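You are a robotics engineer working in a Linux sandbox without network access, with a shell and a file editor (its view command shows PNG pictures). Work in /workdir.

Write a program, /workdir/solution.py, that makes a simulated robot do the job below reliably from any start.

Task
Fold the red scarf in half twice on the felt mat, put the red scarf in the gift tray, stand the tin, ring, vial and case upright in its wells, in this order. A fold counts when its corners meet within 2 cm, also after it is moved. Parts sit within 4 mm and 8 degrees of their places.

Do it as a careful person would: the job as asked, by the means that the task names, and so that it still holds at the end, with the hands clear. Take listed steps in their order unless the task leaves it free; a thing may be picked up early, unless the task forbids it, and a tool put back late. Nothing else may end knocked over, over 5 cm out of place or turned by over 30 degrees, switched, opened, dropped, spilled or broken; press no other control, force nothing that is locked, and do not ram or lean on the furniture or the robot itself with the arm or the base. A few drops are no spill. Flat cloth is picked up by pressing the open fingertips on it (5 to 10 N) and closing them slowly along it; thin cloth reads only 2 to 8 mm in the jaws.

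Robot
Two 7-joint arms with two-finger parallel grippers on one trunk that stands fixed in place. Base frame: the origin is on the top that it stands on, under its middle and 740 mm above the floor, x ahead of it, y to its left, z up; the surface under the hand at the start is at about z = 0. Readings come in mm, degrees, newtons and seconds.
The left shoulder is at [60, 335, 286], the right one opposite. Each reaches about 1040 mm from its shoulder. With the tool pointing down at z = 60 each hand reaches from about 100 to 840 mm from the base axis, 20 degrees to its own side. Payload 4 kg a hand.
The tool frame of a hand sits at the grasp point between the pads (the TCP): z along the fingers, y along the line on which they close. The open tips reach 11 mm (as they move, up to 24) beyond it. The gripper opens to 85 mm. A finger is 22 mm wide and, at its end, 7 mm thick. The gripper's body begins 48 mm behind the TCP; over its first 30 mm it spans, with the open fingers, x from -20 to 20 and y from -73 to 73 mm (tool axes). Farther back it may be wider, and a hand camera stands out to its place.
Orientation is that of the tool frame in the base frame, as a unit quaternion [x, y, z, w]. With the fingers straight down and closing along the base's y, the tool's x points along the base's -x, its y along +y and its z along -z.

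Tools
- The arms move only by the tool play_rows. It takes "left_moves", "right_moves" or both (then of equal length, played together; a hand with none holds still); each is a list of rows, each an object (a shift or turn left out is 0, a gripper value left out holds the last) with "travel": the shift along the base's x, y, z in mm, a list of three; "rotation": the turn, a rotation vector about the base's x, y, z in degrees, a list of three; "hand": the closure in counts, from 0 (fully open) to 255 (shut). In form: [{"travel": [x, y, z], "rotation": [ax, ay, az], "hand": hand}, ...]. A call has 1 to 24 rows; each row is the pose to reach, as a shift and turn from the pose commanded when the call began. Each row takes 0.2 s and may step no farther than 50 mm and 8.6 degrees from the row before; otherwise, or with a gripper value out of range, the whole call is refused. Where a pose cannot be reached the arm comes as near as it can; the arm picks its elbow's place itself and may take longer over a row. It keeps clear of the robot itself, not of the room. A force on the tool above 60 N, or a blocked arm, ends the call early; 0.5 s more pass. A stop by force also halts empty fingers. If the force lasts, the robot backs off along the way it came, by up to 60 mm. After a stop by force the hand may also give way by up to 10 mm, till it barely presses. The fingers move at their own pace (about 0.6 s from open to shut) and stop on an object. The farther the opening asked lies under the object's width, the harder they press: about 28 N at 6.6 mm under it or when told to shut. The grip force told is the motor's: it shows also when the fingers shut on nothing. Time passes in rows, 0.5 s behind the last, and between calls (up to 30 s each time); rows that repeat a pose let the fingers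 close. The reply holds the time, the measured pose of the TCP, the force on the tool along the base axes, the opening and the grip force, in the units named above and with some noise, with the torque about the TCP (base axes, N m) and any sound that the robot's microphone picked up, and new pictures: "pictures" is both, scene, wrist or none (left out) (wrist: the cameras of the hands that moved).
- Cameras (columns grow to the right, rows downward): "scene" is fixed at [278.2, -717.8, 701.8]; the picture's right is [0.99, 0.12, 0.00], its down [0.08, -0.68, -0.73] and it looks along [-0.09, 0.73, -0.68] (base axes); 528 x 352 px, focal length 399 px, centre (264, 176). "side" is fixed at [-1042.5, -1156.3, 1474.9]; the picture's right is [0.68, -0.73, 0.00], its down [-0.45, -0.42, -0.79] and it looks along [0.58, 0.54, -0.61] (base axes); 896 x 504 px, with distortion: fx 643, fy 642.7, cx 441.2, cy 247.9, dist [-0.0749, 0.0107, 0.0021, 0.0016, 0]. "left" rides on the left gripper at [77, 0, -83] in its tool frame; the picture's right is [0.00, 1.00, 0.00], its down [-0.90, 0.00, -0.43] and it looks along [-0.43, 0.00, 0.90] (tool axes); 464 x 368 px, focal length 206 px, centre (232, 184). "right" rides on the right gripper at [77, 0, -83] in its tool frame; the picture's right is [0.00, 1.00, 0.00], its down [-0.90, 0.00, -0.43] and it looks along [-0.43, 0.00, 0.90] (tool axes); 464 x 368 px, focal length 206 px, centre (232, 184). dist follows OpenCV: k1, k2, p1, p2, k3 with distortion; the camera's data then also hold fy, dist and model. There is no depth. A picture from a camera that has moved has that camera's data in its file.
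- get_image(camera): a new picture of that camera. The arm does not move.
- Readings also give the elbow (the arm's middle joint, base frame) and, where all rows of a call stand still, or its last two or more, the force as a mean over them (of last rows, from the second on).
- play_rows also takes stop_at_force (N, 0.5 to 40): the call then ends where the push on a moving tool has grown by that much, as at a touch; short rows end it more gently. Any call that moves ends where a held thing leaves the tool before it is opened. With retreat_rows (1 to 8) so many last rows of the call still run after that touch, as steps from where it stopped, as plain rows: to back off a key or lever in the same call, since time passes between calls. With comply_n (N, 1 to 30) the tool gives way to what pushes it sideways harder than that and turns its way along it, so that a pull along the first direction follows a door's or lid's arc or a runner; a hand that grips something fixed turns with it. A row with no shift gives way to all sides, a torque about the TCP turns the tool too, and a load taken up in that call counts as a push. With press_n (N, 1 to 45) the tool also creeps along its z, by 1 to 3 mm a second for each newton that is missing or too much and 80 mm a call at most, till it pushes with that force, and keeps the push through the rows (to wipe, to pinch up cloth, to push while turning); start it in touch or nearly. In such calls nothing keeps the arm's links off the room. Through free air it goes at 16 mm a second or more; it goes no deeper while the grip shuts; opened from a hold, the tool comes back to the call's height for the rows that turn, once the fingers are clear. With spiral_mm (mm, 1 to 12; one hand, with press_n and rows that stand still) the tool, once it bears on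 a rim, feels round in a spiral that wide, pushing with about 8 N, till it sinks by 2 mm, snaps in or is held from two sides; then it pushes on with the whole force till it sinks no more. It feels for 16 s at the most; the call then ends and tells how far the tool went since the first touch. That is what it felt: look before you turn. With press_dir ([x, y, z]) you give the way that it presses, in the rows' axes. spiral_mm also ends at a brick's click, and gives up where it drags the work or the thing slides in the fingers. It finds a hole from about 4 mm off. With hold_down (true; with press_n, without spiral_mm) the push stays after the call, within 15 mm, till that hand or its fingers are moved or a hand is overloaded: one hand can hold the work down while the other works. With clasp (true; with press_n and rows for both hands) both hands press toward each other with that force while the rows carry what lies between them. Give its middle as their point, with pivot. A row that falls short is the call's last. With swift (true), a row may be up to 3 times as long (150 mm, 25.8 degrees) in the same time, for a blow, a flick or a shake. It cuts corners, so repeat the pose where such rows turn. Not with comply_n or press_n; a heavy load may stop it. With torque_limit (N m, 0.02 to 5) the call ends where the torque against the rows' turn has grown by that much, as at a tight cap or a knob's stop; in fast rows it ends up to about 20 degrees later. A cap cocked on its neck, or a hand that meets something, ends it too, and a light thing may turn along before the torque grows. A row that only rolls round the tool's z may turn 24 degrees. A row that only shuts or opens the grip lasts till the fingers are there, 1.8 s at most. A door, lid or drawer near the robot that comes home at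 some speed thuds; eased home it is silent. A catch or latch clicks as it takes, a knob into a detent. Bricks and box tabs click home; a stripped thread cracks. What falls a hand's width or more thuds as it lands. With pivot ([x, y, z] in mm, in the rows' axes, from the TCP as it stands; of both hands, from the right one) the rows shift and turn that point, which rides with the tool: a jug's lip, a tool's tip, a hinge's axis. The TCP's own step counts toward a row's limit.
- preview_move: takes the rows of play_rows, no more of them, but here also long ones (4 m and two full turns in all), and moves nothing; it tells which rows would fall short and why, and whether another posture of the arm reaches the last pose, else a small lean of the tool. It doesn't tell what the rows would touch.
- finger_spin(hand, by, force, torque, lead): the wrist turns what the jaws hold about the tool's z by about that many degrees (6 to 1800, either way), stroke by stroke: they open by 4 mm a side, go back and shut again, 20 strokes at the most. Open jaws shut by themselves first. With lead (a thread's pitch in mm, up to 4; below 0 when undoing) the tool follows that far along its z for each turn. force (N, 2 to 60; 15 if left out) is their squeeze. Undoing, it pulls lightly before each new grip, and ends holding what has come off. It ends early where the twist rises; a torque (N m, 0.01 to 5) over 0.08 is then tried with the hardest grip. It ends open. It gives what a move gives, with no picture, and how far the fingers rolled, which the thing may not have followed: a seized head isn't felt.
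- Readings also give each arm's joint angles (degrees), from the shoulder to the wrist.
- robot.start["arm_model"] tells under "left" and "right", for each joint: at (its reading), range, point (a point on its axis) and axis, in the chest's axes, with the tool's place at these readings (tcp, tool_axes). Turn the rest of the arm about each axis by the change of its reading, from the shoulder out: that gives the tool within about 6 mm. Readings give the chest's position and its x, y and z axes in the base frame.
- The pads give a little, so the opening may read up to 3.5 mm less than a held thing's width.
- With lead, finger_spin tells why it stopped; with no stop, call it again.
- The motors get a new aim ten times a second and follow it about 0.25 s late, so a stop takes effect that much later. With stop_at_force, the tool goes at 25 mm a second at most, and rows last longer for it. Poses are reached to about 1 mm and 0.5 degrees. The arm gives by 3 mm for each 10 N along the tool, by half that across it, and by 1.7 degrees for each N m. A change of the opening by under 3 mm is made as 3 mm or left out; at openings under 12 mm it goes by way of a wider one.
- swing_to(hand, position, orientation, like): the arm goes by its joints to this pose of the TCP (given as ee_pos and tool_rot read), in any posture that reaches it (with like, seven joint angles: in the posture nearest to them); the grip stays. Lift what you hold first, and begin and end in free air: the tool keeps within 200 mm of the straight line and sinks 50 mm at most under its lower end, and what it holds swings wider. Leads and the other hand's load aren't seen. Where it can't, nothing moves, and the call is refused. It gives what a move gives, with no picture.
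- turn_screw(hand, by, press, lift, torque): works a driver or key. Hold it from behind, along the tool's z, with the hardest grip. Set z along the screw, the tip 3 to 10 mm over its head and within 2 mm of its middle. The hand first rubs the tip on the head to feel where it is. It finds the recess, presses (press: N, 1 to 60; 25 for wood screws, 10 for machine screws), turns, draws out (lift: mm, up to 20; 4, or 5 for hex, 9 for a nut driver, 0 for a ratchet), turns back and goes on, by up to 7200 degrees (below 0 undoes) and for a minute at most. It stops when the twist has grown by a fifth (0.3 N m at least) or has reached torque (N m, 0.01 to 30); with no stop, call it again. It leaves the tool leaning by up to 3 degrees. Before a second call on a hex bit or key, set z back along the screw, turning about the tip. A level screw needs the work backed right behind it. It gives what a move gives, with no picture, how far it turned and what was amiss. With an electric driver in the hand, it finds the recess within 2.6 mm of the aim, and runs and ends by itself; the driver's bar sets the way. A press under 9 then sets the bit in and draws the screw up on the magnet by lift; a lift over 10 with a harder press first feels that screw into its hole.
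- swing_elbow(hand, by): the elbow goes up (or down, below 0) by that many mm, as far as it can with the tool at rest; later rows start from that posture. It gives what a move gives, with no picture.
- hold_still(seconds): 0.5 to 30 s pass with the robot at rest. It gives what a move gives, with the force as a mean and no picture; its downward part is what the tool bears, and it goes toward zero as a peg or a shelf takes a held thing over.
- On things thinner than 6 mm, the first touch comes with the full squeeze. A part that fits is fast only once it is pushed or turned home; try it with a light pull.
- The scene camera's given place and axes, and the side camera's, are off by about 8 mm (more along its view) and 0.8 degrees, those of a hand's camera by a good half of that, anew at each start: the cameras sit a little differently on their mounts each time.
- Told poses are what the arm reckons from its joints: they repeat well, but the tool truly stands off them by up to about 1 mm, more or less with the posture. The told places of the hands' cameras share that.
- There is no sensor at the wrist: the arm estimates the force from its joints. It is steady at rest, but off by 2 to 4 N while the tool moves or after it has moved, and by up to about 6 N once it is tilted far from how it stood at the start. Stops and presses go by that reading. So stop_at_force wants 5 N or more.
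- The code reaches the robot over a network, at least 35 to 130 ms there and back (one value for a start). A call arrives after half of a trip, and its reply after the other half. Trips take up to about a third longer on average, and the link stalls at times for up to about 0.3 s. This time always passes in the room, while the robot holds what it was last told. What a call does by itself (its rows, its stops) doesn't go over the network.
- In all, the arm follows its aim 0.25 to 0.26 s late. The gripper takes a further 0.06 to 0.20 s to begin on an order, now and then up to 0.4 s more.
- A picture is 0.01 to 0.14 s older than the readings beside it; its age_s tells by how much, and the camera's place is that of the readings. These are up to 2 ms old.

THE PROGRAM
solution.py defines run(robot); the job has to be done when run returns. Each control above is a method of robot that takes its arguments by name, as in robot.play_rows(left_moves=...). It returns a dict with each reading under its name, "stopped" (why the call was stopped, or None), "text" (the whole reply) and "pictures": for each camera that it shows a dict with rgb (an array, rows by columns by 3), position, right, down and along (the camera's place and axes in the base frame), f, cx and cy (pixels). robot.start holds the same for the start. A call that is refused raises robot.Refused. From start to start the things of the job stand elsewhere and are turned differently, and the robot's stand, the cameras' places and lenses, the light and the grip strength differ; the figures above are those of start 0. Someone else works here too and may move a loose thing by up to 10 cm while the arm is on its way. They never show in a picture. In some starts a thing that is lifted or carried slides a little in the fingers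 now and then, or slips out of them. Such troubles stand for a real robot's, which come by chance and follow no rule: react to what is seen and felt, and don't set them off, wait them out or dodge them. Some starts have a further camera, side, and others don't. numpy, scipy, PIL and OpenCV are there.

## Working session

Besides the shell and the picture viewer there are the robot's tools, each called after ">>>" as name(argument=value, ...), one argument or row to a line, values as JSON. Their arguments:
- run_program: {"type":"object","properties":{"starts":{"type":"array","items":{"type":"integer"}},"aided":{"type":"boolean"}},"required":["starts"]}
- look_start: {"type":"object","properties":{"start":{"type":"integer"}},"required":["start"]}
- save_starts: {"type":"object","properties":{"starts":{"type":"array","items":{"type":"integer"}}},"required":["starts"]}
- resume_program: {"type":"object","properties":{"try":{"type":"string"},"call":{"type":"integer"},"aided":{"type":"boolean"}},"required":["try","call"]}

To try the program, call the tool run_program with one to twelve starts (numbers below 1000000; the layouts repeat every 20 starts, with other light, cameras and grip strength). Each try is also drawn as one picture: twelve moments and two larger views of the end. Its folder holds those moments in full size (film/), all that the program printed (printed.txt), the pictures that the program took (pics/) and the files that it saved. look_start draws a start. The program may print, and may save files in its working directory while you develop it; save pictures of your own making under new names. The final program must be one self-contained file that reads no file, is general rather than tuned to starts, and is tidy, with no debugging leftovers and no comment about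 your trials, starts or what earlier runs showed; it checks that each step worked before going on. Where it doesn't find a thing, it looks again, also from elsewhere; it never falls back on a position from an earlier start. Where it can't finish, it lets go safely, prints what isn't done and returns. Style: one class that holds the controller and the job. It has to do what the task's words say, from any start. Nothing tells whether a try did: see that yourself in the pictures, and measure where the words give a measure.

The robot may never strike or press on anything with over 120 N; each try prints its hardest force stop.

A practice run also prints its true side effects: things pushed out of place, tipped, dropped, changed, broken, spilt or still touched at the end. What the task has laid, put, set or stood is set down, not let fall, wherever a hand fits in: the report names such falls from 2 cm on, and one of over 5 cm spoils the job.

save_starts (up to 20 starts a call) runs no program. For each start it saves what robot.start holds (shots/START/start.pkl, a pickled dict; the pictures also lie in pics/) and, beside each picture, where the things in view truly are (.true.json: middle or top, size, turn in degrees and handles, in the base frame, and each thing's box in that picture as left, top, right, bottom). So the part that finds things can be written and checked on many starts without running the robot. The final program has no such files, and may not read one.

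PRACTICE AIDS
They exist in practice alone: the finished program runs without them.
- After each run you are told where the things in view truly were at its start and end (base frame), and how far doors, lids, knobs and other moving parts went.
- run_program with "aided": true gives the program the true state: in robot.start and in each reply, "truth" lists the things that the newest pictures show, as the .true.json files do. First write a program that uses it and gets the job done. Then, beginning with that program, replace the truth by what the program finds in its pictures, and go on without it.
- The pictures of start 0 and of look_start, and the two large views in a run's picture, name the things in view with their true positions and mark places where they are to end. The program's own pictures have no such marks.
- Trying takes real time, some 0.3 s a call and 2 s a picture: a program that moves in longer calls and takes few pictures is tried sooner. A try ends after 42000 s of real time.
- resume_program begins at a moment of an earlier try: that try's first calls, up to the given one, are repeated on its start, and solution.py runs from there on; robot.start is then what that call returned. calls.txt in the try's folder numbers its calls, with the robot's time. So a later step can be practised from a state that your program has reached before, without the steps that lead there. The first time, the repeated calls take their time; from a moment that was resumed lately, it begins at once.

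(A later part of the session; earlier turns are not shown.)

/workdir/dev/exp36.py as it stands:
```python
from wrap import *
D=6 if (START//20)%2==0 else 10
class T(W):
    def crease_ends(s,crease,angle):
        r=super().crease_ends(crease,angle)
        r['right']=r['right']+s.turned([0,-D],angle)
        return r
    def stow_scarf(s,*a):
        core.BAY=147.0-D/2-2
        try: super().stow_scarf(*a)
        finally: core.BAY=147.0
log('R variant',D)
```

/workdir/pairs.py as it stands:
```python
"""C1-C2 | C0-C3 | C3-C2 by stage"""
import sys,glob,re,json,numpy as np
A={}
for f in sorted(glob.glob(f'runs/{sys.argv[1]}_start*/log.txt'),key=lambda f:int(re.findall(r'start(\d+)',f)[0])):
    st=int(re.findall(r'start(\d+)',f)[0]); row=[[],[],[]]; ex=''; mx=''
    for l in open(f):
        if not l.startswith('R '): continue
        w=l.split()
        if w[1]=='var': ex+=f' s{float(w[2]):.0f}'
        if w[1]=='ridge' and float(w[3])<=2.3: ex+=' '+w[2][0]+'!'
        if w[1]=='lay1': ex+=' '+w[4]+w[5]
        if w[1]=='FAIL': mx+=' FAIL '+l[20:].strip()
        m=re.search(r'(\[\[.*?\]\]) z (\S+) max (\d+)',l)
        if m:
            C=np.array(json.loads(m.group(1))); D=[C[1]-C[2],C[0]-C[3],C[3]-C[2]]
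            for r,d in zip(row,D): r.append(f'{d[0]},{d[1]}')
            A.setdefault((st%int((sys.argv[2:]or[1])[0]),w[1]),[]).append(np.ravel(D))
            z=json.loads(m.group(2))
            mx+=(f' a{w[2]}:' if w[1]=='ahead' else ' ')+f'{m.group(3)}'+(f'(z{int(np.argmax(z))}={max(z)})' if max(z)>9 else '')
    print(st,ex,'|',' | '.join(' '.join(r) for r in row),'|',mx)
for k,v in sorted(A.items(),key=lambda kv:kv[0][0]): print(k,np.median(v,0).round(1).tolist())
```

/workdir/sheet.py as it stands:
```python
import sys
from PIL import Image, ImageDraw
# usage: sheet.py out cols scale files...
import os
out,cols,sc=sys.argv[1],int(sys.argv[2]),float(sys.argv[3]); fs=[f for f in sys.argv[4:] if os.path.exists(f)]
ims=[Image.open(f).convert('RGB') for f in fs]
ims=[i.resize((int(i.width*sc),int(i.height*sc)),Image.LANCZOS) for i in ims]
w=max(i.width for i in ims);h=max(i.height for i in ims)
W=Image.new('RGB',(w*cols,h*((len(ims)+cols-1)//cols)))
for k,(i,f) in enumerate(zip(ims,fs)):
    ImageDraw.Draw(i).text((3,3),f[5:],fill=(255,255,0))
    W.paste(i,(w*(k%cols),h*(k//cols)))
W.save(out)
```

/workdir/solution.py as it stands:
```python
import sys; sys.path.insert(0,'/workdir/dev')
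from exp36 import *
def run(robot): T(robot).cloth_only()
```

>>> run_program(
  starts=[641,642,646,647,656,657,661,663,664,667,677,679],
  aided=true,
)

```text
start 641: the program ran to its end; ended at 185 s after 90 calls; force stops 0; side effects: none; picture: runs/234_start641/film.png
truly, at the start (base frame, mm): red scarf middle [400.0, 353.0, 3.0], its own corners [[220.0, 533.0, 3.0], [220.0, 173.0, 3.0], [580.0, 173.0, 3.0], [580.0, 533.0, 3.0]], 100% lying open; felt mat top [460.0, 373.0, 3.0], turned 90.0 degrees; gift tray top [292.0, -37.0, 4.0], turned 90.0 degrees; hair pin tin middle [217.0, -318.0, 13.0], turned 50.0 degrees; wooden scarf ring middle [302.0, -301.0, 13.0], turned -33.0 degrees; glitter vial middle [503.0, -315.0, 21.0], turned 85.0 degrees; brooch case middle [396.0, -309.0, 15.0], turned -169.0 degrees; small wicker basket middle [566.0, -109.0, 20.0], turned -74.0 degrees; gift tray middle [292.0, -77.0, 15.0], turned -90.0 degrees; bare hair stick middle [232.0, -446.0, 22.0], turned -90.0 degrees; bare hair stick middle [232.0, -484.0, 22.0], turned -90.0 degrees; stick rest middle [210.0, -485.0, 11.0], turned -90.0 degrees; bare hair stick middle [232.0, -522.0, 22.0], turned -90.0 degrees; hair stick pattern card middle [619.0, -645.0, 133.0], turned -90.0 degrees
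truly, at the end (base frame, mm): red scarf middle [285.0, -34.0, 9.0], its own corners [[366.0, -118.0, 6.0], [371.0, -110.0, 4.0], [361.0, -125.0, 5.0], [366.0, -115.0, 5.0]], 21% lying open; felt mat top [460.0, 373.0, 3.0], turned 90.0 degrees; gift tray top [292.0, -37.0, 4.0], turned 90.0 degrees; hair pin tin middle [217.0, -318.0, 13.0], turned 50.0 degrees; wooden scarf ring middle [302.0, -301.0, 13.0], turned -33.0 degrees; glitter vial middle [503.0, -315.0, 21.0], turned 85.0 degrees; brooch case middle [396.0, -309.0, 15.0], turned -169.0 degrees; gift tray middle [292.0, -77.0, 15.0], turned -90.0 degrees; small wicker basket middle [566.0, -109.0, 20.0], turned -74.0 degrees; bare hair stick middle [232.0, -446.0, 22.0], turned -90.0 degrees; folded teal t-shirt middle [345.0, 768.0, 31.0], turned -89.0 degrees; folded teal t-shirt middle [355.0, 772.0, 10.0], turned -91.0 degrees; bare hair stick middle [232.0, -484.0, 22.0], turned -90.0 degrees; stick rest middle [210.0, -485.0, 11.0], turned -90.0 degrees

start 642: the program ran to its end; ended at 179 s after 90 calls; force stops 0; side effects: none; picture: runs/234_start642/film.png
truly, at the start (base frame, mm): red scarf middle [400.0, 153.0, 3.0], its own corners [[220.0, 333.0, 3.0], [220.0, -27.0, 3.0], [580.0, -27.0, 3.0], [580.0, 333.0, 3.0]], 100% lying open; felt mat top [460.0, 173.0, 3.0], turned 90.0 degrees; gift tray top [292.0, -237.0, 4.0], turned 90.0 degrees; hair pin tin middle [545.0, -533.0, 13.0], turned -57.0 degrees; wooden scarf ring middle [162.0, -542.0, 13.0], turned -142.0 degrees; glitter vial middle [370.0, -502.0, 21.0], turned 82.0 degrees; brooch case middle [302.0, -531.0, 15.0], turned -171.0 degrees; bare hair stick middle [232.0, -646.0, 22.0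], turned -90.0 degrees; bare hair stick middle [232.0, -684.0, 22.0], turned -90.0 degrees; hair stick pattern card middle [619.0, -845.0, 133.0], turned -90.0 degrees; bare hair stick middle [232.0, -722.0, 22.0], turned -90.0 degrees; stick rest middle [210.0, -685.0, 11.0], turned -90.0 degrees; gift tray middle [292.0, -277.0, 15.0], turned -90.0 degrees; small wicker basket middle [531.0, -291.0, 20.0], turned -88.0 degrees; pearl bead middle [260.0, -830.0, 11.0], turned -90.0 degrees; pearl bead middle [210.0, -830.0, 11.0], turned -90.0 degrees
truly, at the end (base frame, mm): red scarf middle [292.0, -238.0, 9.0], its own corners [[373.0, -325.0, 5.0], [373.0, -320.0, 4.0], [360.0, -334.0, 5.0], [368.0, -325.0, 5.0]], 22% lying open; felt mat top [460.0, 173.0, 3.0], turned 90.0 degrees; gift tray top [292.0, -237.0, 4.0], turned 90.0 degrees; hair pin tin middle [545.0, -533.0, 13.0], turned -57.0 degrees; wooden scarf ring middle [162.0, -542.0, 13.0], turned -142.0 degrees; glitter vial middle [370.0, -502.0, 21.0], turned 82.0 degrees; brooch case middle [302.0, -531.0, 15.0], turned -171.0 degrees; gift tray middle [292.0, -277.0, 15.0], turned -90.0 degrees; small wicker basket middle [531.0, -291.0, 20.0], turned -88.0 degrees; bare hair stick middle [232.0, -646.0, 22.0], turned -90.0 degrees; folded teal t-shirt middle [345.0, 568.0, 31.0], turned -89.0 degrees; bare hair stick middle [232.0, -684.0, 22.0], turned -90.0 degrees; folded teal t-shirt middle [355.0, 572.0, 10.0], turned -91.0 degrees; stick rest middle [210.0, -685.0, 11.0], turned -90.0 degrees; bare hair stick middle [232.0, -722.0, 22.0], turned -90.0 degrees

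start 646: the program ran to its end; ended at 188 s after 89 calls; force stops 0; side effects: none; picture: runs/234_start646/film.png
truly, at the start (base frame, mm): red scarf middle [400.0, -47.0, 3.0], its own corners [[220.0, 133.0, 3.0], [220.0, -227.0, 3.0], [580.0, -227.0, 3.0], [580.0, 133.0, 3.0]], 100% lying open; felt mat top [460.0, -27.0, 3.0], turned 90.0 degrees; gift tray top [292.0, -438.0, 4.0], turned 90.0 degrees; hair pin tin middle [269.0, -767.0, 13.0], turned 86.0 degrees; wooden scarf ring middle [412.0, -722.0, 13.0], turned 141.0 degrees; glitter vial middle [91.0, -730.0, 21.0], turned -140.0 degrees; brooch case middle [123.0, -661.0, 15.0], turned 90.0 degrees; bare hair stick middle [232.0, -847.0, 22.0], turned -90.0 degrees; bare hair stick middle [232.0, -885.0, 22.0], turned -90.0 degrees; stick rest middle [210.0, -885.0, 11.0], turned -90.0 degrees; bare hair stick middle [232.0, -923.0, 22.0], turned -90.0 degrees; spacer bead middle [160.0, -1030.0, 8.0], turned -90.0 degrees; pearl bead middle [210.0, -1030.0, 11.0], turned -90.0 degrees; pearl bead middle [260.0, -1030.0, 11.0], turned -90.0 degrees; bead tray middle [210.0, -1130.0, 5.0], turned -90.0 degrees; gift tray middle [292.0, -478.0, 15.0], turned -90.0 degrees
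truly, at the end (base frame, mm): red scarf middle [293.0, -434.0, 8.0], its own corners [[384.0, -510.0, 9.0], [368.0, -518.0, 4.0], [369.0, -525.0, 5.0], [379.0, -516.0, 5.0]], 22% lying open; felt mat top [460.0, -27.0, 3.0], turned 90.0 degrees; gift tray top [292.0, -438.0, 4.0], turned 90.0 degrees; hair pin tin middle [269.0, -767.0, 13.0], turned 86.0 degrees; wooden scarf ring middle [412.0, -722.0, 13.0], turned 141.0 degrees; glitter vial middle [91.0, -730.0, 21.0], turned -140.0 degrees; brooch case middle [123.0, -661.0, 15.0], turned 90.0 degrees; gift tray middle [292.0, -478.0, 15.0], turned -90.0 degrees; small wicker basket middle [496.0, -487.0, 20.0], turned -90.0 degrees; folded teal t-shirt middle [345.0, 368.0, 31.0], turned -89.0 degrees; folded teal t-shirt middle [355.0, 372.0, 10.0], turned -91.0 degrees; bare hair stick middle [232.0, -847.0, 22.0], turned -90.0 degrees; bare hair stick middle [232.0, -885.0, 22.0], turned -90.0 degrees; stick rest middle [210.0, -885.0, 11.0], turned -90.0 degrees

start 647: the program ran to its end; ended at 183 s after 88 calls; force stops 0; side effects: none; picture: runs/234_start647/film.png
truly, at the start (base frame, mm): red scarf middle [400.0, 353.0, 3.0], its own corners [[220.0, 533.0, 3.0], [220.0, 173.0, 3.0], [580.0, 173.0, 3.0], [580.0, 533.0, 3.0]], 100% lying open; felt mat top [460.0, 373.0, 3.0], turned 90.0 degrees; gift tray top [292.0, -37.0, 4.0], turned 90.0 degrees; hair pin tin middle [210.0, -329.0, 13.0], turned -32.0 degrees; wooden scarf ring middle [321.0, -326.0, 13.0], turned -25.0 degrees; glitter vial middle [134.0, -225.0, 21.0], turned 160.0 degrees; brooch case middle [548.0, -322.0, 15.0], turned -35.0 degrees; small wicker basket middle [529.0, -102.0, 20.0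], turned -93.0 degrees; gift tray middle [292.0, -77.0, 15.0], turned -90.0 degrees
truly, at the end (base frame, mm): red scarf middle [288.0, -36.0, 9.0], its own corners [[368.0, -127.0, 5.0], [364.0, -121.0, 4.0], [363.0, -125.0, 5.0], [363.0, -122.0, 5.0]], 21% lying open; felt mat top [460.0, 373.0, 3.0], turned 90.0 degrees; gift tray top [292.0, -37.0, 4.0], turned 90.0 degrees; hair pin tin middle [210.0, -329.0, 13.0], turned -32.0 degrees; wooden scarf ring middle [321.0, -326.0, 13.0], turned -25.0 degrees; glitter vial middle [134.0, -225.0, 21.0], turned 160.0 degrees; brooch case middle [548.0, -322.0, 15.0], turned -35.0 degrees; gift tray middle [292.0, -77.0, 15.0], turned -90.0 degrees; small wicker basket middle [529.0, -102.0, 20.0], turned -93.0 degrees; bare hair stick middle [232.0, -446.0, 22.0], turned -90.0 degrees; folded teal t-shirt middle [345.0, 768.0, 31.0], turned -89.0 degrees; folded teal t-shirt middle [355.0, 772.0, 10.0], turned -91.0 degrees; bare hair stick middle [232.0, -484.0, 22.0], turned -90.0 degrees; stick rest middle [210.0, -485.0, 11.0], turned -90.0 degrees; bare hair stick middle [232.0, -522.0, 22.0], turned -90.0 degrees

start 656: the program ran to its end; ended at 190 s after 89 calls; force stops 0; side effects: none; picture: runs/234_start656/film.png
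truly, at the start (base frame, mm): red scarf middle [400.0, 303.0, 3.0], its own corners [[220.0, 483.0, 3.0], [220.0, 123.0, 3.0], [580.0, 123.0, 3.0], [580.0, 483.0, 3.0]], 100% lying open; felt mat top [460.0, 323.0, 3.0], turned 90.0 degrees; gift tray top [292.0, -87.0, 4.0], turned 90.0 degrees; hair pin tin middle [237.0, -346.0, 13.0], turned -85.0 degrees; wooden scarf ring middle [433.0, -378.0, 13.0], turned 1.0 degrees; glitter vial middle [605.0, -348.0, 21.0], turned -138.0 degrees; brooch case middle [329.0, -384.0, 15.0], turned 121.0 degrees; small wicker basket middle [496.0, -137.0, 20.0], turned -90.0 degrees; gift tray middle [292.0, -127.0, 15.0], turned -90.0 degrees; hair stick pattern card middle [619.0, -695.0, 133.0], turned -90.0 degrees; bare hair stick middle [232.0, -496.0, 22.0], turned -90.0 degrees; bare hair stick middle [232.0, -534.0, 22.0], turned -90.0 degrees; stick rest middle [210.0, -535.0, 11.0], turned -90.0 degrees; bare hair stick middle [232.0, -572.0, 22.0], turned -90.0 degrees
truly, at the end (base frame, mm): red scarf middle [293.0, -85.0, 9.0], its own corners [[383.0, -165.0, 4.0], [370.0, -161.0, 4.0], [372.0, -176.0, 4.0], [378.0, -170.0, 4.0]], 21% lying open; felt mat top [460.0, 323.0, 3.0], turned 90.0 degrees; gift tray top [292.0, -87.0, 4.0], turned 90.0 degrees; hair pin tin middle [237.0, -346.0, 13.0], turned -85.0 degrees; wooden scarf ring middle [433.0, -378.0, 13.0], turned 1.0 degrees; glitter vial middle [605.0, -348.0, 21.0], turned -138.0 degrees; brooch case middle [329.0, -384.0, 15.0], turned 121.0 degrees; gift tray middle [292.0, -127.0, 15.0], turned -90.0 degrees; small wicker basket middle [496.0, -137.0, 20.0], turned -90.0 degrees; bare hair stick middle [232.0, -496.0, 22.0], turned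 -90.0 degrees; folded teal t-shirt middle [345.0, 718.0, 31.0], turned -89.0 degrees; folded teal t-shirt middle [355.0, 722.0, 10.0], turned -91.0 degrees; bare hair stick middle [232.0, -534.0, 22.0], turned -90.0 degrees; stick rest middle [210.0, -535.0, 11.0], turned -90.0 degrees

start 657: the program ran to its end; ended at 212 s after 99 calls; force stops 0; side effects: none; picture: runs/234_start657/film.png
truly, at the start (base frame, mm): red scarf middle [400.0, 353.0, 3.0], its own corners [[220.0, 533.0, 3.0], [220.0, 173.0, 3.0], [580.0, 173.0, 3.0], [580.0, 533.0, 3.0]], 100% lying open; felt mat top [460.0, 373.0, 3.0], turned 90.0 degrees; gift tray top [292.0, -37.0, 4.0], turned 90.0 degrees; hair pin tin middle [339.0, -333.0, 13.0], turned 129.0 degrees; wooden scarf ring middle [109.0, -187.0, 13.0], turned 130.0 degrees; glitter vial middle [527.0, -282.0, 21.0], turned -107.0 degrees; brooch case middle [194.0, -327.0, 15.0], turned -143.0 degrees; small wicker basket middle [516.0, -85.0, 20.0], turned -87.0 degrees; gift tray middle [292.0, -77.0, 15.0], turned -90.0 degrees; bare hair stick middle [232.0, -446.0, 22.0], turned -90.0 degrees
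truly, at the end (base frame, mm): red scarf middle [290.0, -35.0, 8.0], its own corners [[369.0, -121.0, 6.0], [365.0, -121.0, 4.0], [364.0, -127.0, 5.0], [367.0, -117.0, 5.0]], 20% lying open; felt mat top [460.0, 373.0, 3.0], turned 90.0 degrees; gift tray top [292.0, -37.0, 4.0], turned 90.0 degrees; hair pin tin middle [339.0, -333.0, 13.0], turned 129.0 degrees; wooden scarf ring middle [109.0, -187.0, 13.0], turned 130.0 degrees; glitter vial middle [527.0, -282.0, 21.0], turned -107.0 degrees; brooch case middle [194.0, -327.0, 15.0], turned -143.0 degrees; gift tray middle [292.0, -77.0, 15.0], turned -90.0 degrees; small wicker basket middle [516.0, -85.0, 20.0], turned -87.0 degrees; bare hair stick middle [232.0, -446.0, 22.0], turned -90.0 degrees; folded teal t-shirt middle [345.0, 768.0, 31.0], turned -89.0 degrees; folded teal t-shirt middle [355.0, 772.0, 10.0], turned -91.0 degrees; bare hair stick middle [232.0, -484.0, 22.0], turned -90.0 degrees; stick rest middle [210.0, -485.0, 11.0], turned -90.0 degrees; bare hair stick middle [232.0, -522.0, 22.0], turned -90.0 degrees

start 661: the program ran to its end; ended at 190 s after 91 calls; force stops 0; side effects: none; picture: runs/234_start661/film.png
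truly, at the start (base frame, mm): red scarf middle [400.0, 353.0, 3.0], its own corners [[220.0, 533.0, 3.0], [220.0, 173.0, 3.0], [580.0, 173.0, 3.0], [580.0, 533.0, 3.0]], 100% lying open; felt mat top [460.0, 373.0, 3.0], turned 90.0 degrees; gift tray top [292.0, -37.0, 4.0], turned 90.0 degrees; hair pin tin middle [217.0, -318.0, 13.0], turned 50.0 degrees; wooden scarf ring middle [302.0, -301.0, 13.0], turned -33.0 degrees; glitter vial middle [503.0, -315.0, 21.0], turned 85.0 degrees; brooch case middle [396.0, -309.0, 15.0], turned -169.0 degrees; small wicker basket middle [566.0, -109.0, 20.0], turned -74.0 degrees; gift tray middle [292.0, -77.0, 15.0], turned -90.0 degrees; bare hair stick middle [232.0, -446.0, 22.0], turned -90.0 degrees
truly, at the end (base frame, mm): red scarf middle [291.0, -35.0, 9.0], its own corners [[373.0, -121.0, 6.0], [371.0, -119.0, 4.0], [369.0, -122.0, 5.0], [363.0, -118.0, 5.0]], 21% lying open; felt mat top [460.0, 373.0, 3.0], turned 90.0 degrees; gift tray top [292.0, -37.0, 4.0], turned 90.0 degrees; hair pin tin middle [217.0, -318.0, 13.0], turned 50.0 degrees; wooden scarf ring middle [302.0, -301.0, 13.0], turned -33.0 degrees; glitter vial middle [503.0, -315.0, 21.0], turned 85.0 degrees; brooch case middle [396.0, -309.0, 15.0], turned -169.0 degrees; gift tray middle [292.0, -77.0, 15.0], turned -90.0 degrees; small wicker basket middle [566.0, -109.0, 20.0], turned -74.0 degrees; bare hair stick middle [232.0, -446.0, 22.0], turned -90.0 degrees; folded teal t-shirt middle [345.0, 768.0, 31.0], turned -89.0 degrees; folded teal t-shirt middle [355.0, 772.0, 10.0], turned -91.0 degrees; bare hair stick middle [232.0, -484.0, 22.0], turned -90.0 degrees; stick rest middle [210.0, -485.0, 11.0], turned -90.0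 degrees

start 663: the program ran to its end; ended at 184 s after 89 calls; force stops 0; side effects: none; picture: runs/234_start663/film.png
truly, at the start (base frame, mm): red scarf middle [400.0, 353.0, 3.0], its own corners [[220.0, 533.0, 3.0], [220.0, 173.0, 3.0], [580.0, 173.0, 3.0], [580.0, 533.0, 3.0]], 100% lying open; felt mat top [460.0, 373.0, 3.0], turned 90.0 degrees; gift tray top [292.0, -37.0, 4.0], turned 90.0 degrees; hair pin tin middle [21.0, -241.0, 13.0], turned 1.0 degrees; wooden scarf ring middle [322.0, -288.0, 13.0], turned 91.0 degrees; glitter vial middle [374.0, -270.0, 21.0], turned -58.0 degrees; brooch case middle [108.0, -138.0, 15.0], turned 102.0 degrees; small wicker basket middle [523.0, -125.0, 20.0], turned -90.0 degrees; gift tray middle [292.0, -77.0, 15.0], turned -90.0 degrees; bare hair stick middle [232.0, -446.0, 22.0], turned -90.0 degrees
truly, at the end (base frame, mm): red scarf middle [289.0, -39.0, 10.0], its own corners [[362.0, -138.0, 11.0], [374.0, -112.0, 5.0], [356.0, -129.0, 4.0], [334.0, -109.0, 5.0]], 21% lying open; felt mat top [460.0, 373.0, 3.0], turned 90.0 degrees; gift tray top [292.0, -37.0, 4.0], turned 90.0 degrees; hair pin tin middle [21.0, -241.0, 13.0], turned 1.0 degrees; wooden scarf ring middle [322.0, -288.0, 13.0], turned 91.0 degrees; glitter vial middle [374.0, -270.0, 21.0], turned -58.0 degrees; brooch case middle [108.0, -138.0, 15.0], turned 102.0 degrees; gift tray middle [292.0, -77.0, 15.0], turned -90.0 degrees; small wicker basket middle [523.0, -125.0, 20.0], turned -90.0 degrees; bare hair stick middle [232.0, -446.0, 22.0], turned -90.0 degrees; folded teal t-shirt middle [345.0, 768.0, 31.0], turned -89.0 degrees; bare hair stick middle [232.0, -484.0, 22.0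], turned -90.0 degrees; stick rest middle [210.0, -485.0, 11.0], turned -90.0 degrees; folded teal t-shirt middle [355.0, 772.0, 10.0], turned -91.0 degrees; bare hair stick middle [232.0, -522.0, 22.0], turned -90.0 degrees

start 664: the program ran to its end; ended at 184 s after 89 calls; force stops 0; side effects: none; picture: runs/234_start664/film.png
truly, at the start (base frame, mm): red scarf middle [400.0, 53.0, 3.0], its own corners [[220.0, 233.0, 3.0], [220.0, -127.0, 3.0], [580.0, -127.0, 3.0], [580.0, 233.0, 3.0]], 100% lying open; felt mat top [460.0, 73.0, 3.0], turned 90.0 degrees; gift tray top [292.0, -338.0, 4.0], turned 90.0 degrees; hair pin tin middle [565.0, -610.0, 13.0], turned 148.0 degrees; wooden scarf ring middle [143.0, -638.0, 13.0], turned 179.0 degrees; glitter vial middle [202.0, -559.0, 21.0], turned -104.0 degrees; brooch case middle [487.0, -625.0, 15.0], turned 161.0 degrees; bare hair stick middle [232.0, -785.0, 22.0], turned -90.0 degrees; bare hair stick middle [232.0, -747.0, 22.0], turned -90.0 degrees; bare hair stick middle [232.0, -823.0, 22.0], turned -90.0 degrees; stick rest middle [210.0, -785.0, 11.0], turned -90.0 degrees; pearl bead middle [210.0, -930.0, 11.0], turned -90.0 degrees; pearl bead middle [260.0, -930.0, 11.0], turned -90.0 degrees; spacer bead middle [160.0, -930.0, 8.0], turned -90.0 degrees; bead tray middle [210.0, -1030.0, 5.0], turned -90.0 degrees
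truly, at the end (base frame, mm): red scarf middle [288.0, -336.0, 9.0], its own corners [[367.0, -423.0, 9.0], [365.0, -418.0, 4.0], [360.0, -430.0, 5.0], [359.0, -425.0, 6.0]], 20% lying open; felt mat top [460.0, 73.0, 3.0], turned 90.0 degrees; gift tray top [292.0, -338.0, 4.0], turned 90.0 degrees; hair pin tin middle [565.0, -610.0, 13.0], turned 148.0 degrees; wooden scarf ring middle [143.0, -638.0, 13.0], turned 179.0 degrees; glitter vial middle [202.0, -559.0, 21.0], turned -104.0 degrees; brooch case middle [487.0, -625.0, 15.0], turned 161.0 degrees; gift tray middle [292.0, -378.0, 15.0], turned -90.0 degrees; small wicker basket middle [498.0, -391.0, 20.0], turned -91.0 degrees; folded teal t-shirt middle [345.0, 468.0, 31.0], turned -89.0 degrees; folded teal t-shirt middle [355.0, 472.0, 10.0], turned -91.0 degrees; bare hair stick middle [232.0, -747.0, 22.0], turned -90.0 degrees; bare hair stick middle [232.0, -785.0, 22.0], turned -90.0 degrees; stick rest middle [210.0, -785.0, 11.0], turned -90.0 degrees; bare hair stick middle [232.0, -823.0, 22.0], turned -90.0 degrees

start 667: the program ran to its end; ended at 196 s after 91 calls; force stops 0; side effects: none; picture: runs/234_start667/film.png
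truly, at the start (base frame, mm): red scarf middle [400.0, 353.0, 3.0], its own corners [[220.0, 533.0, 3.0], [220.0, 173.0, 3.0], [580.0, 173.0, 3.0], [580.0, 533.0, 3.0]], 100% lying open; felt mat top [460.0, 373.0, 3.0], turned 90.0 degrees; gift tray top [292.0, -37.0, 4.0], turned 90.0 degrees; hair pin tin middle [210.0, -329.0, 13.0], turned -32.0 degrees; wooden scarf ring middle [321.0, -326.0, 13.0], turned -25.0 degrees; glitter vial middle [134.0, -225.0, 21.0], turned 160.0 degrees; brooch case middle [548.0, -322.0, 15.0], turned -35.0 degrees; small wicker basket middle [529.0, -102.0, 20.0], turned -93.0 degrees; gift tray middle [292.0, -77.0, 15.0], turned -90.0 degrees; bare hair stick middle [232.0, -446.0, 22.0], turned -90.0 degrees; bare hair stick middle [232.0, -484.0, 22.0], turned -90.0 degrees
truly, at the end (base frame, mm): red scarf middle [289.0, -35.0, 8.0], its own corners [[368.0, -122.0, 6.0], [366.0, -118.0, 4.0], [367.0, -123.0, 5.0], [364.0, -122.0, 5.0]], 20% lying open; felt mat top [460.0, 373.0, 3.0], turned 90.0 degrees; gift tray top [292.0, -37.0, 4.0], turned 90.0 degrees; hair pin tin middle [210.0, -329.0, 13.0], turned -32.0 degrees; wooden scarf ring middle [321.0, -326.0, 13.0], turned -25.0 degrees; glitter vial middle [134.0, -225.0, 21.0], turned 160.0 degrees; brooch case middle [548.0, -322.0, 15.0], turned -35.0 degrees; gift tray middle [292.0, -77.0, 15.0], turned -90.0 degrees; small wicker basket middle [529.0, -102.0, 20.0], turned -93.0 degrees; bare hair stick middle [232.0, -446.0, 22.0], turned -90.0 degrees; folded teal t-shirt middle [345.0, 768.0, 31.0], turned -89.0 degrees; folded teal t-shirt middle [355.0, 772.0, 10.0], turned -91.0 degrees; bare hair stick middle [232.0, -484.0, 22.0], turned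 -90.0 degrees; stick rest middle [210.0, -485.0, 11.0], turned -90.0 degrees

start 677: the program ran to its end; ended at 186 s after 90 calls; force stops 0; side effects: none; picture: runs/234_start677/film.png
truly, at the start (base frame, mm): red scarf middle [400.0, 353.0, 3.0], its own corners [[220.0, 533.0, 3.0], [220.0, 173.0, 3.0], [580.0, 173.0, 3.0], [580.0, 533.0, 3.0]], 100% lying open; felt mat top [460.0, 373.0, 3.0], turned 90.0 degrees; gift tray top [292.0, -37.0, 4.0], turned 90.0 degrees; hair pin tin middle [339.0, -333.0, 13.0], turned 129.0 degrees; wooden scarf ring middle [109.0, -187.0, 13.0], turned 130.0 degrees; glitter vial middle [527.0, -282.0, 21.0], turned -107.0 degrees; brooch case middle [194.0, -327.0, 15.0], turned -143.0 degrees; small wicker basket middle [516.0, -85.0, 20.0], turned -87.0 degrees; gift tray middle [292.0, -77.0, 15.0], turned -90.0 degrees; bare hair stick middle [232.0, -446.0, 22.0], turned -90.0 degrees
truly, at the end (base frame, mm): red scarf middle [292.0, -37.0, 9.0], its own corners [[369.0, -127.0, 6.0], [373.0, -117.0, 4.0], [367.0, -129.0, 5.0], [367.0, -124.0, 5.0]], 21% lying open; felt mat top [460.0, 373.0, 3.0], turned 90.0 degrees; gift tray top [292.0, -37.0, 4.0], turned 90.0 degrees; hair pin tin middle [339.0, -333.0, 13.0], turned 129.0 degrees; wooden scarf ring middle [109.0, -187.0, 13.0], turned 130.0 degrees; glitter vial middle [527.0, -282.0, 21.0], turned -107.0 degrees; brooch case middle [194.0, -327.0, 15.0], turned -143.0 degrees; gift tray middle [292.0, -77.0, 15.0], turned -90.0 degrees; small wicker basket middle [516.0, -85.0, 20.0], turned -87.0 degrees; bare hair stick middle [232.0, -446.0, 22.0], turned -90.0 degrees; folded teal t-shirt middle [345.0, 768.0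, 31.0], turned -89.0 degrees; bare hair stick middle [232.0, -484.0, 22.0], turned -90.0 degrees; folded teal t-shirt middle [355.0, 772.0, 10.0], turned -91.0 degrees; stick rest middle [210.0, -485.0, 11.0], turned -90.0 degrees; bare hair stick middle [232.0, -522.0, 22.0], turned -90.0 degrees

start 679: the program ran to its end; ended at 181 s after 90 calls; force stops 0; side effects: none; picture: runs/234_start679/film.png
truly, at the start (base frame, mm): red scarf middle [350.0, 3.0, 3.0], its own corners [[170.0, 183.0, 3.0], [170.0, -177.0, 3.0], [530.0, -177.0, 3.0], [530.0, 183.0, 3.0]], 100% lying open; felt mat top [410.0, 23.0, 3.0], turned 90.0 degrees; gift tray top [242.0, -388.0, 4.0], turned 90.0 degrees; hair pin tin middle [191.0, -637.0, 13.0], turned 131.0 degrees; wooden scarf ring middle [418.0, -670.0, 13.0], turned 155.0 degrees; glitter vial middle [38.0, -626.0, 21.0], turned -22.0 degrees; brooch case middle [319.0, -651.0, 15.0], turned -34.0 degrees; bare hair stick middle [182.0, -797.0, 22.0], turned -90.0 degrees; bare hair stick middle [182.0, -835.0, 22.0], turned -90.0 degrees; bare hair stick middle [182.0, -873.0, 22.0], turned -90.0 degrees; stick rest middle [160.0, -835.0, 11.0], turned -90.0 degrees; pearl bead middle [210.0, -980.0, 11.0], turned -90.0 degrees; pearl bead middle [160.0, -980.0, 11.0], turned -90.0 degrees; spacer bead middle [110.0, -980.0, 8.0], turned -90.0 degrees; bead tray middle [160.0, -1080.0, 5.0], turned -90.0 degrees; gift tray middle [242.0, -428.0, 15.0], turned -90.0 degrees
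truly, at the end (base frame, mm): red scarf middle [239.0, -387.0, 8.0], its own corners [[319.0, -478.0, 6.0], [316.0, -466.0, 4.0], [315.0, -473.0, 5.0], [310.0, -479.0, 5.0]], 21% lying open; felt mat top [410.0, 23.0, 3.0], turned 90.0 degrees; gift tray top [242.0, -388.0, 4.0], turned 90.0 degrees; hair pin tin middle [191.0, -637.0, 13.0], turned 131.0 degrees; wooden scarf ring middle [418.0, -670.0, 13.0], turned 155.0 degrees; glitter vial middle [38.0, -626.0, 21.0], turned -22.0 degrees; brooch case middle [319.0, -651.0, 15.0], turned -34.0 degrees; gift tray middle [242.0, -428.0, 15.0], turned -90.0 degrees; small wicker basket middle [488.0, -452.0, 20.0], turned -83.0 degrees; folded teal t-shirt middle [295.0, 418.0, 31.0], turned -89.0 degrees; folded teal t-shirt middle [305.0, 422.0, 10.0], turned -91.0 degrees; bare hair stick middle [182.0, -797.0, 22.0], turned -90.0 degrees; bare hair stick middle [182.0, -835.0, 22.0], turned -90.0 degrees; stick rest middle [160.0, -835.0, 11.0], turned -90.0 degrees; teal t-shirt middle [598.0, 502.0, 40.0], its own corners (two of the hem, then the upper outer ends) [[519.0, 497.0, 9.0], [591.0, 506.0, 9.0], [647.0, 403.0, 9.0], [543.0, 579.0, 9.0]], the middle of its top edge [682.0, 479.0, 13.0], 20% lying open; wicker basket middle [595.0, 492.0, 45.0], turned -90.0 degrees
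```

```bash
cd /workdir; cp dev/final_232.py solution.py; python3 pairs.py 234 | head -12; grep -h "R bay" runs/234*/log.txt
```

```text
641  s18 [-1,2][-1,1] | 0,3 -1,2 0,3 3,7 -2,12 10,15 10,15 | 0,-4 0,-4 2,-2 0,-2 -1,-4 0,-2 0,-3 | 8,12 0,4 0,4 2,6 0,8 5,10 5,10 |  a10:15 a2:4 4 8 16(z0=62) 18 18
642  s23 [-8,4][0,4] | 1,4 2,4 1,4 4,6 -1,13 12,14 12,14 | -5,-8 -6,-8 0,-5 2,-2 14,-7 4,1 4,0 | 14,12 10,10 8,8 8,10 4,15 8,9 8,9 |  a6:18 a2:13 11 12 21(z2=58) 18 19
646  s24 l! [-3,-1][-11,-1] | -8,1 -7,1 -7,1 -6,2 -2,6 0,7 -1,7 | 0,0 1,0 4,2 0,2 1,3 5,6 5,6 | 14,7 7,3 9,4 8,6 8,8 11,9 10,9 |  a8:23 a3:15 21 16 16(z1=54) 23(z0=12) 22
647  s19 [-1,2][-3,1] | 0,3 0,3 0,3 0,3 0,4 2,4 2,4 | -4,-6 -3,-7 -1,-7 3,-4 4,-8 6,-5 6,-5 | 14,9 6,4 6,4 1,2 2,10 0,3 0,3 |  a6:16 a2:8 8 7 9(z0=64) 7 7
656  s21 [-7,4][-12,4] | -8,4 -6,7 -4,7 -5,10 -6,14 -2,15 -2,15 | 4,3 4,2 5,2 2,2 23,3 6,5 5,5 | 10,7 3,2 8,4 8,6 4,5 6,6 6,6 |  a9:25(z0=12) a-0:16(z0=11) 17 15 34(z0=53) 16 16
657  s16 r! [-8,4][-2,4] | -1,5 -1,5 -1,5 -1,4 -9,5 1,6 1,6 | -2,-8 -2,-8 1,-7 2,-6 0,-6 2,-5 2,-4 | 12,17 4,11 4,11 1,10 0,13 3,11 3,10 |  a8:21 a1:12 12 10 13(z2=64) 11 10
661  s20 [-2,2][-1,2] | 0,3 0,3 0,3 1,4 0,5 2,4 2,3 | 3,-2 3,-3 7,0 8,-2 2,-4 11,-2 10,-3 | 2,5 -3,2 -2,3 -3,7 -2,6 -6,4 -6,4 |  a5:6 a0:4 7 8 13(z3=63) 11 10
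663  s25 [-4,3][-1,3] | 0,4 0,4 0,4 10,12 -2,16 18,17 18,17 | 30,-22 28,-23 34,-22 33,-23 -3,-19 28,-29 28,-29 | -27,13 -30,11 -32,10 -24,16 22,16 -23,20 -22,20 |  a2:37 a-2:36 40 40 52(z3=92) 41(z0=10) 41(z0=11)
664  s29 [-4,3][-6,3] | -2,2 2,6 2,6 2,7 -1,8 5,12 5,12 | 4,-2 5,-1 8,0 5,1 1,0 9,2 8,2 | 8,12 2,7 2,7 1,6 8,4 -1,5 -1,5 |  a10:16 a3:9 12 9 14(z3=66) 13 13
667  s19 [0,-2][-9,-2] | -5,0 -5,0 -5,0 -2,0 -3,5 -1,5 -1,5 | 5,0 4,-1 5,0 1,0 0,-2 4,0 4,0 | 10,10 -2,1 -4,0 -2,0 0,0 -3,1 -3,1 |  a12:22 a2:7 6 2 10(z0=64) 5 5
677  s23 [-7,6][0,6] | 1,6 1,6 1,6 2,7 0,11 6,12 6,12 | -3,-7 -3,-6 2,-4 1,-4 0,-3 2,-3 2,-3 | 11,14 3,8 4,8 3,6 0,8 0,5 0,5 |  a8:18 a1:8 9 7 13(z0=63) 13 13
679  s18 [-1,0][-5,0] | -4,0 -4,0 -4,0 -4,4 -3,8 1,7 1,7 | 5,0 6,-1 7,0 4,0 1,2 9,1 9,1 | 6,0 -2,-3 -1,-4 0,-2 7,-7 -5,-6 -5,-6 |  a7:15 a1:9 10 10 20(z3=63) 14 14
R bay [-80,77,-85,98]
R bay [-75,84,-94,93]
R bay [-70,91,-85,99]
R bay [-73,77,-87,91]
R bay [-73,90,-86,96]
R bay [-72,76,-87,91]
R bay [-74,82,-82,94]
R bay [-79,81,-99,91]
R bay [-71,75,-90,92]
R bay [-73,77,-84,97]
R bay [-70,82,-90,91]
R bay [-73,77,-89,91]
```

```bash
cd /workdir
cmp solution.py runs/232_start1067/solution.py && echo "identical to the tested file"
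grep -nE "open\(|pickle|truth|import |print\(|report|sleep|TODO|debug" solution.py; grep -c "^class " solution.py; grep -niE "#.*(trial|start [0-9]|run [0-9]|earlier|tried)" solution.py
python3 sheet.py /tmp/end.png 4 0.75 $(for s in $(seq 1056 1067); do ls runs/232_start$s/pics/*_right.png | tail -1; done)
python3 sheet.py /tmp/mid.png 11 0.3 $(for s in 1060 1062 1063 1066; do ls runs/232_start$s/pics/*_right.png | tail -33; done)
```

```text
identical to the tested file
8:from itertools import product
10:import cv2
11:import numpy as np
12:from scipy.ndimage import map_coordinates, maximum_filter
13:from scipy.optimize import least_squares
14:from scipy.spatial.transform import Rotation as Rot
73:    """Controller and job. A step that cannot be done raises RuntimeError, which work() reports."""
770:    def cloth_print(self, view):
838:            border = self.cloth_print(self.view_over(at(160, -HALF - 60, 170), angle))
1326:                print(f"The {side} hand could not be cleared: {refusal}")
1339:            print("The scarf lies folded in the tray and the four parts stand in their wells.")
1344:            print(f"Stopped: {trouble}. Not done: {', '.join(missing)}.")
1
```

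View /tmp/end.png

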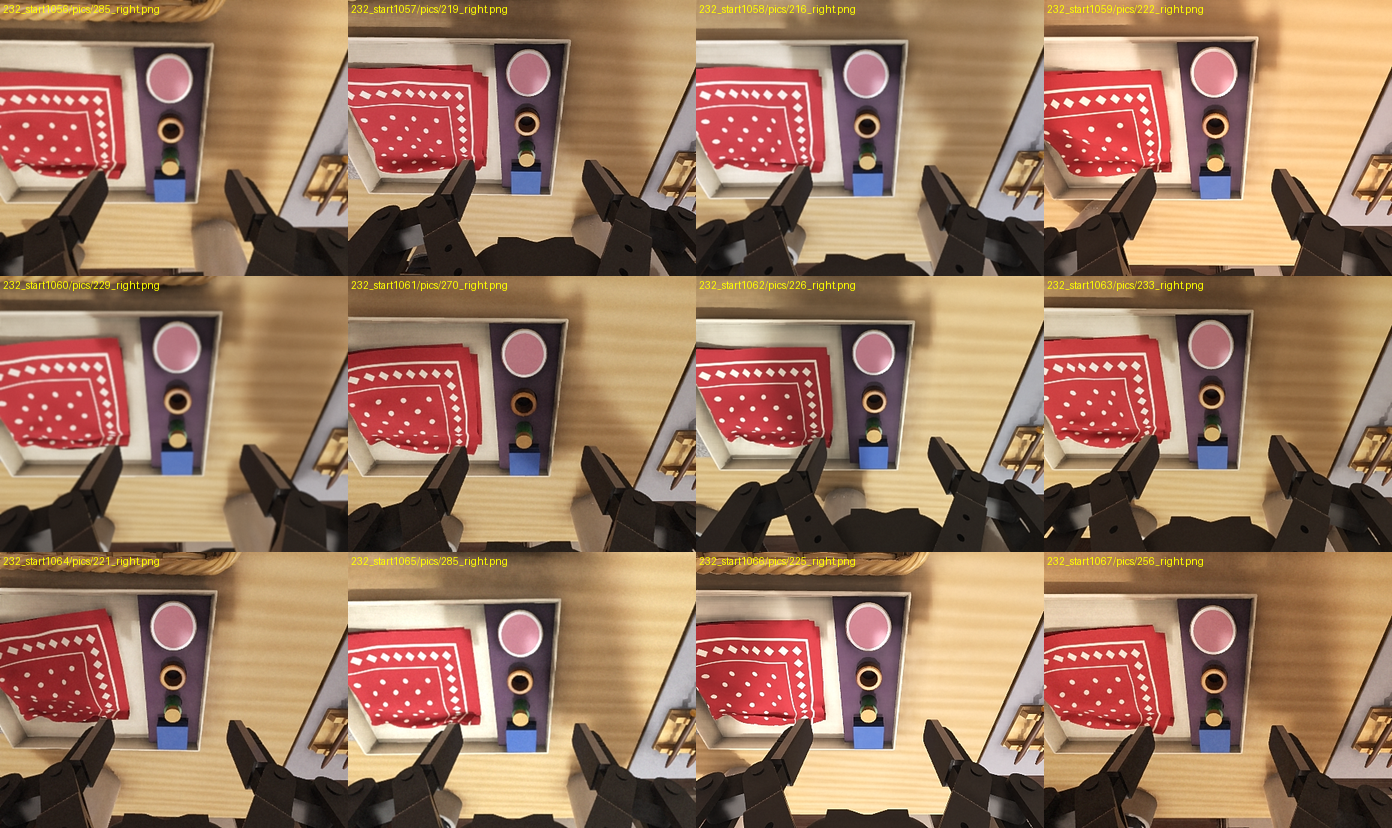

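View /tmp/mid.png

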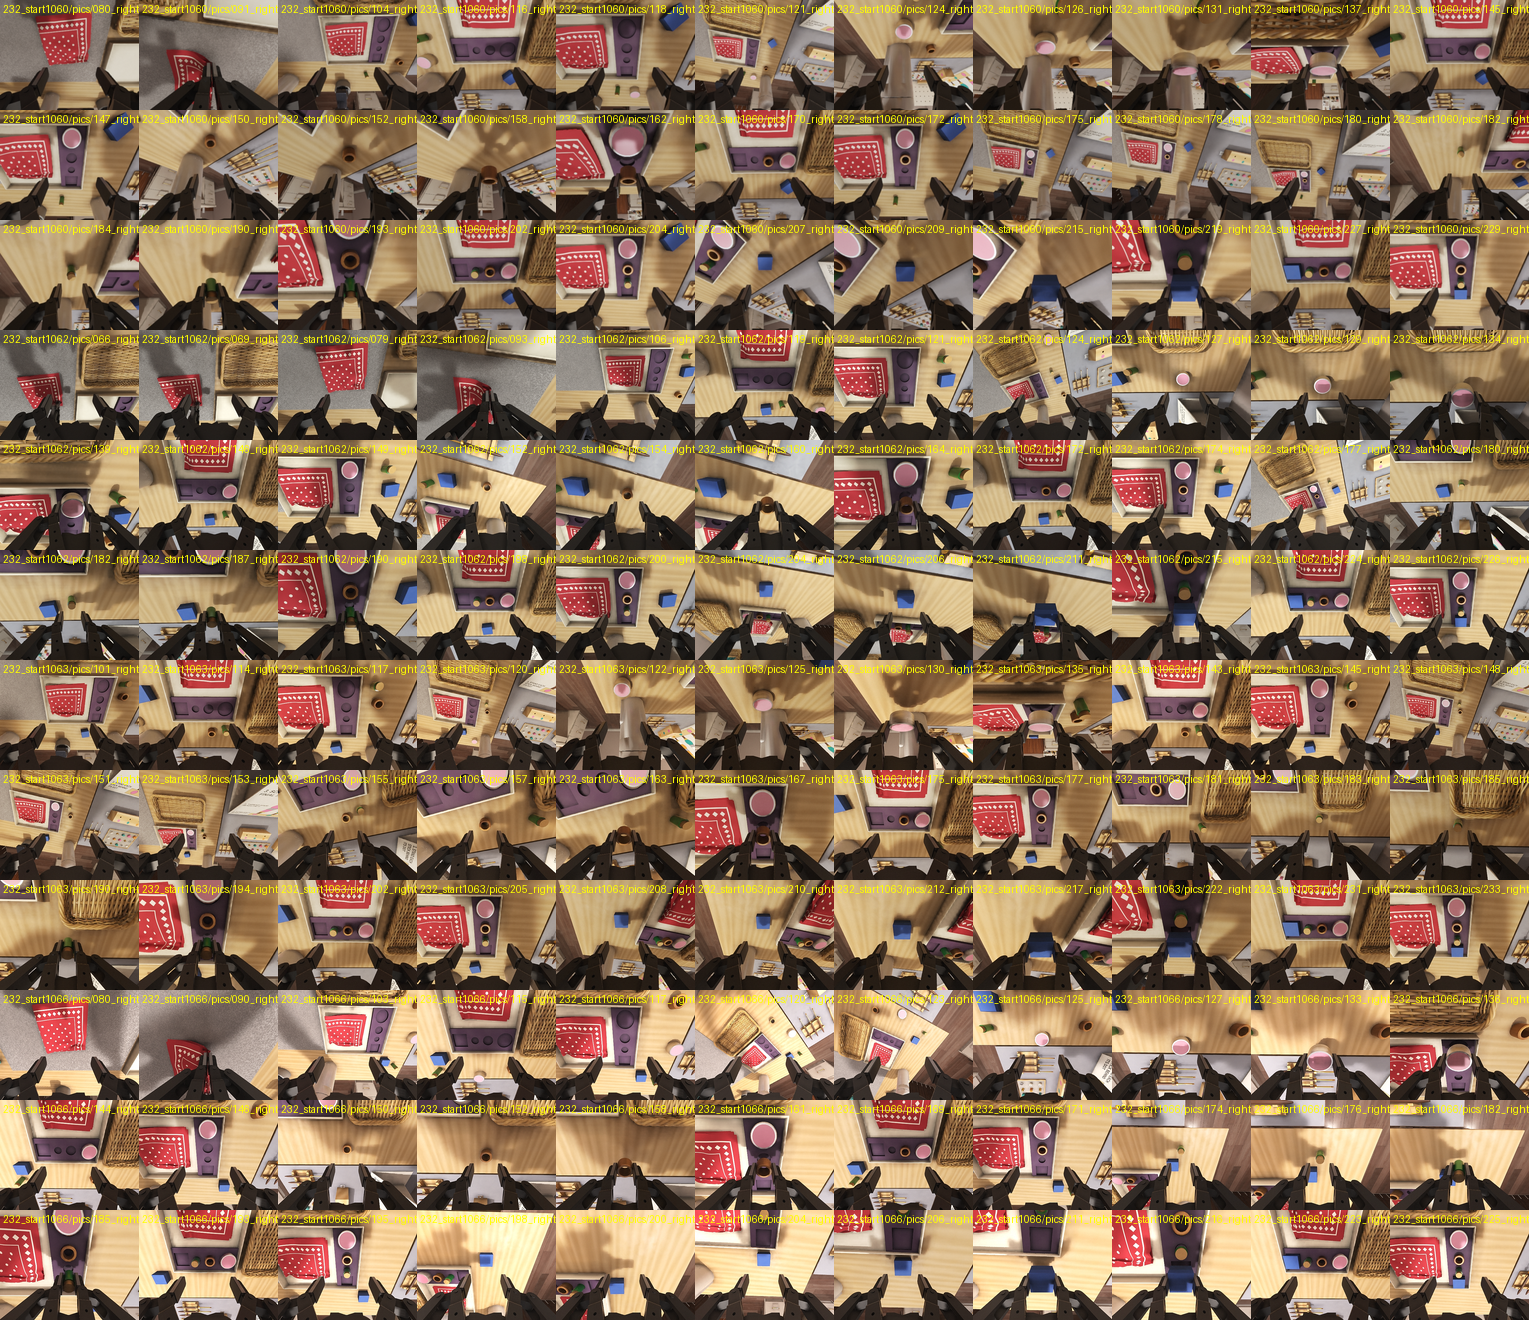

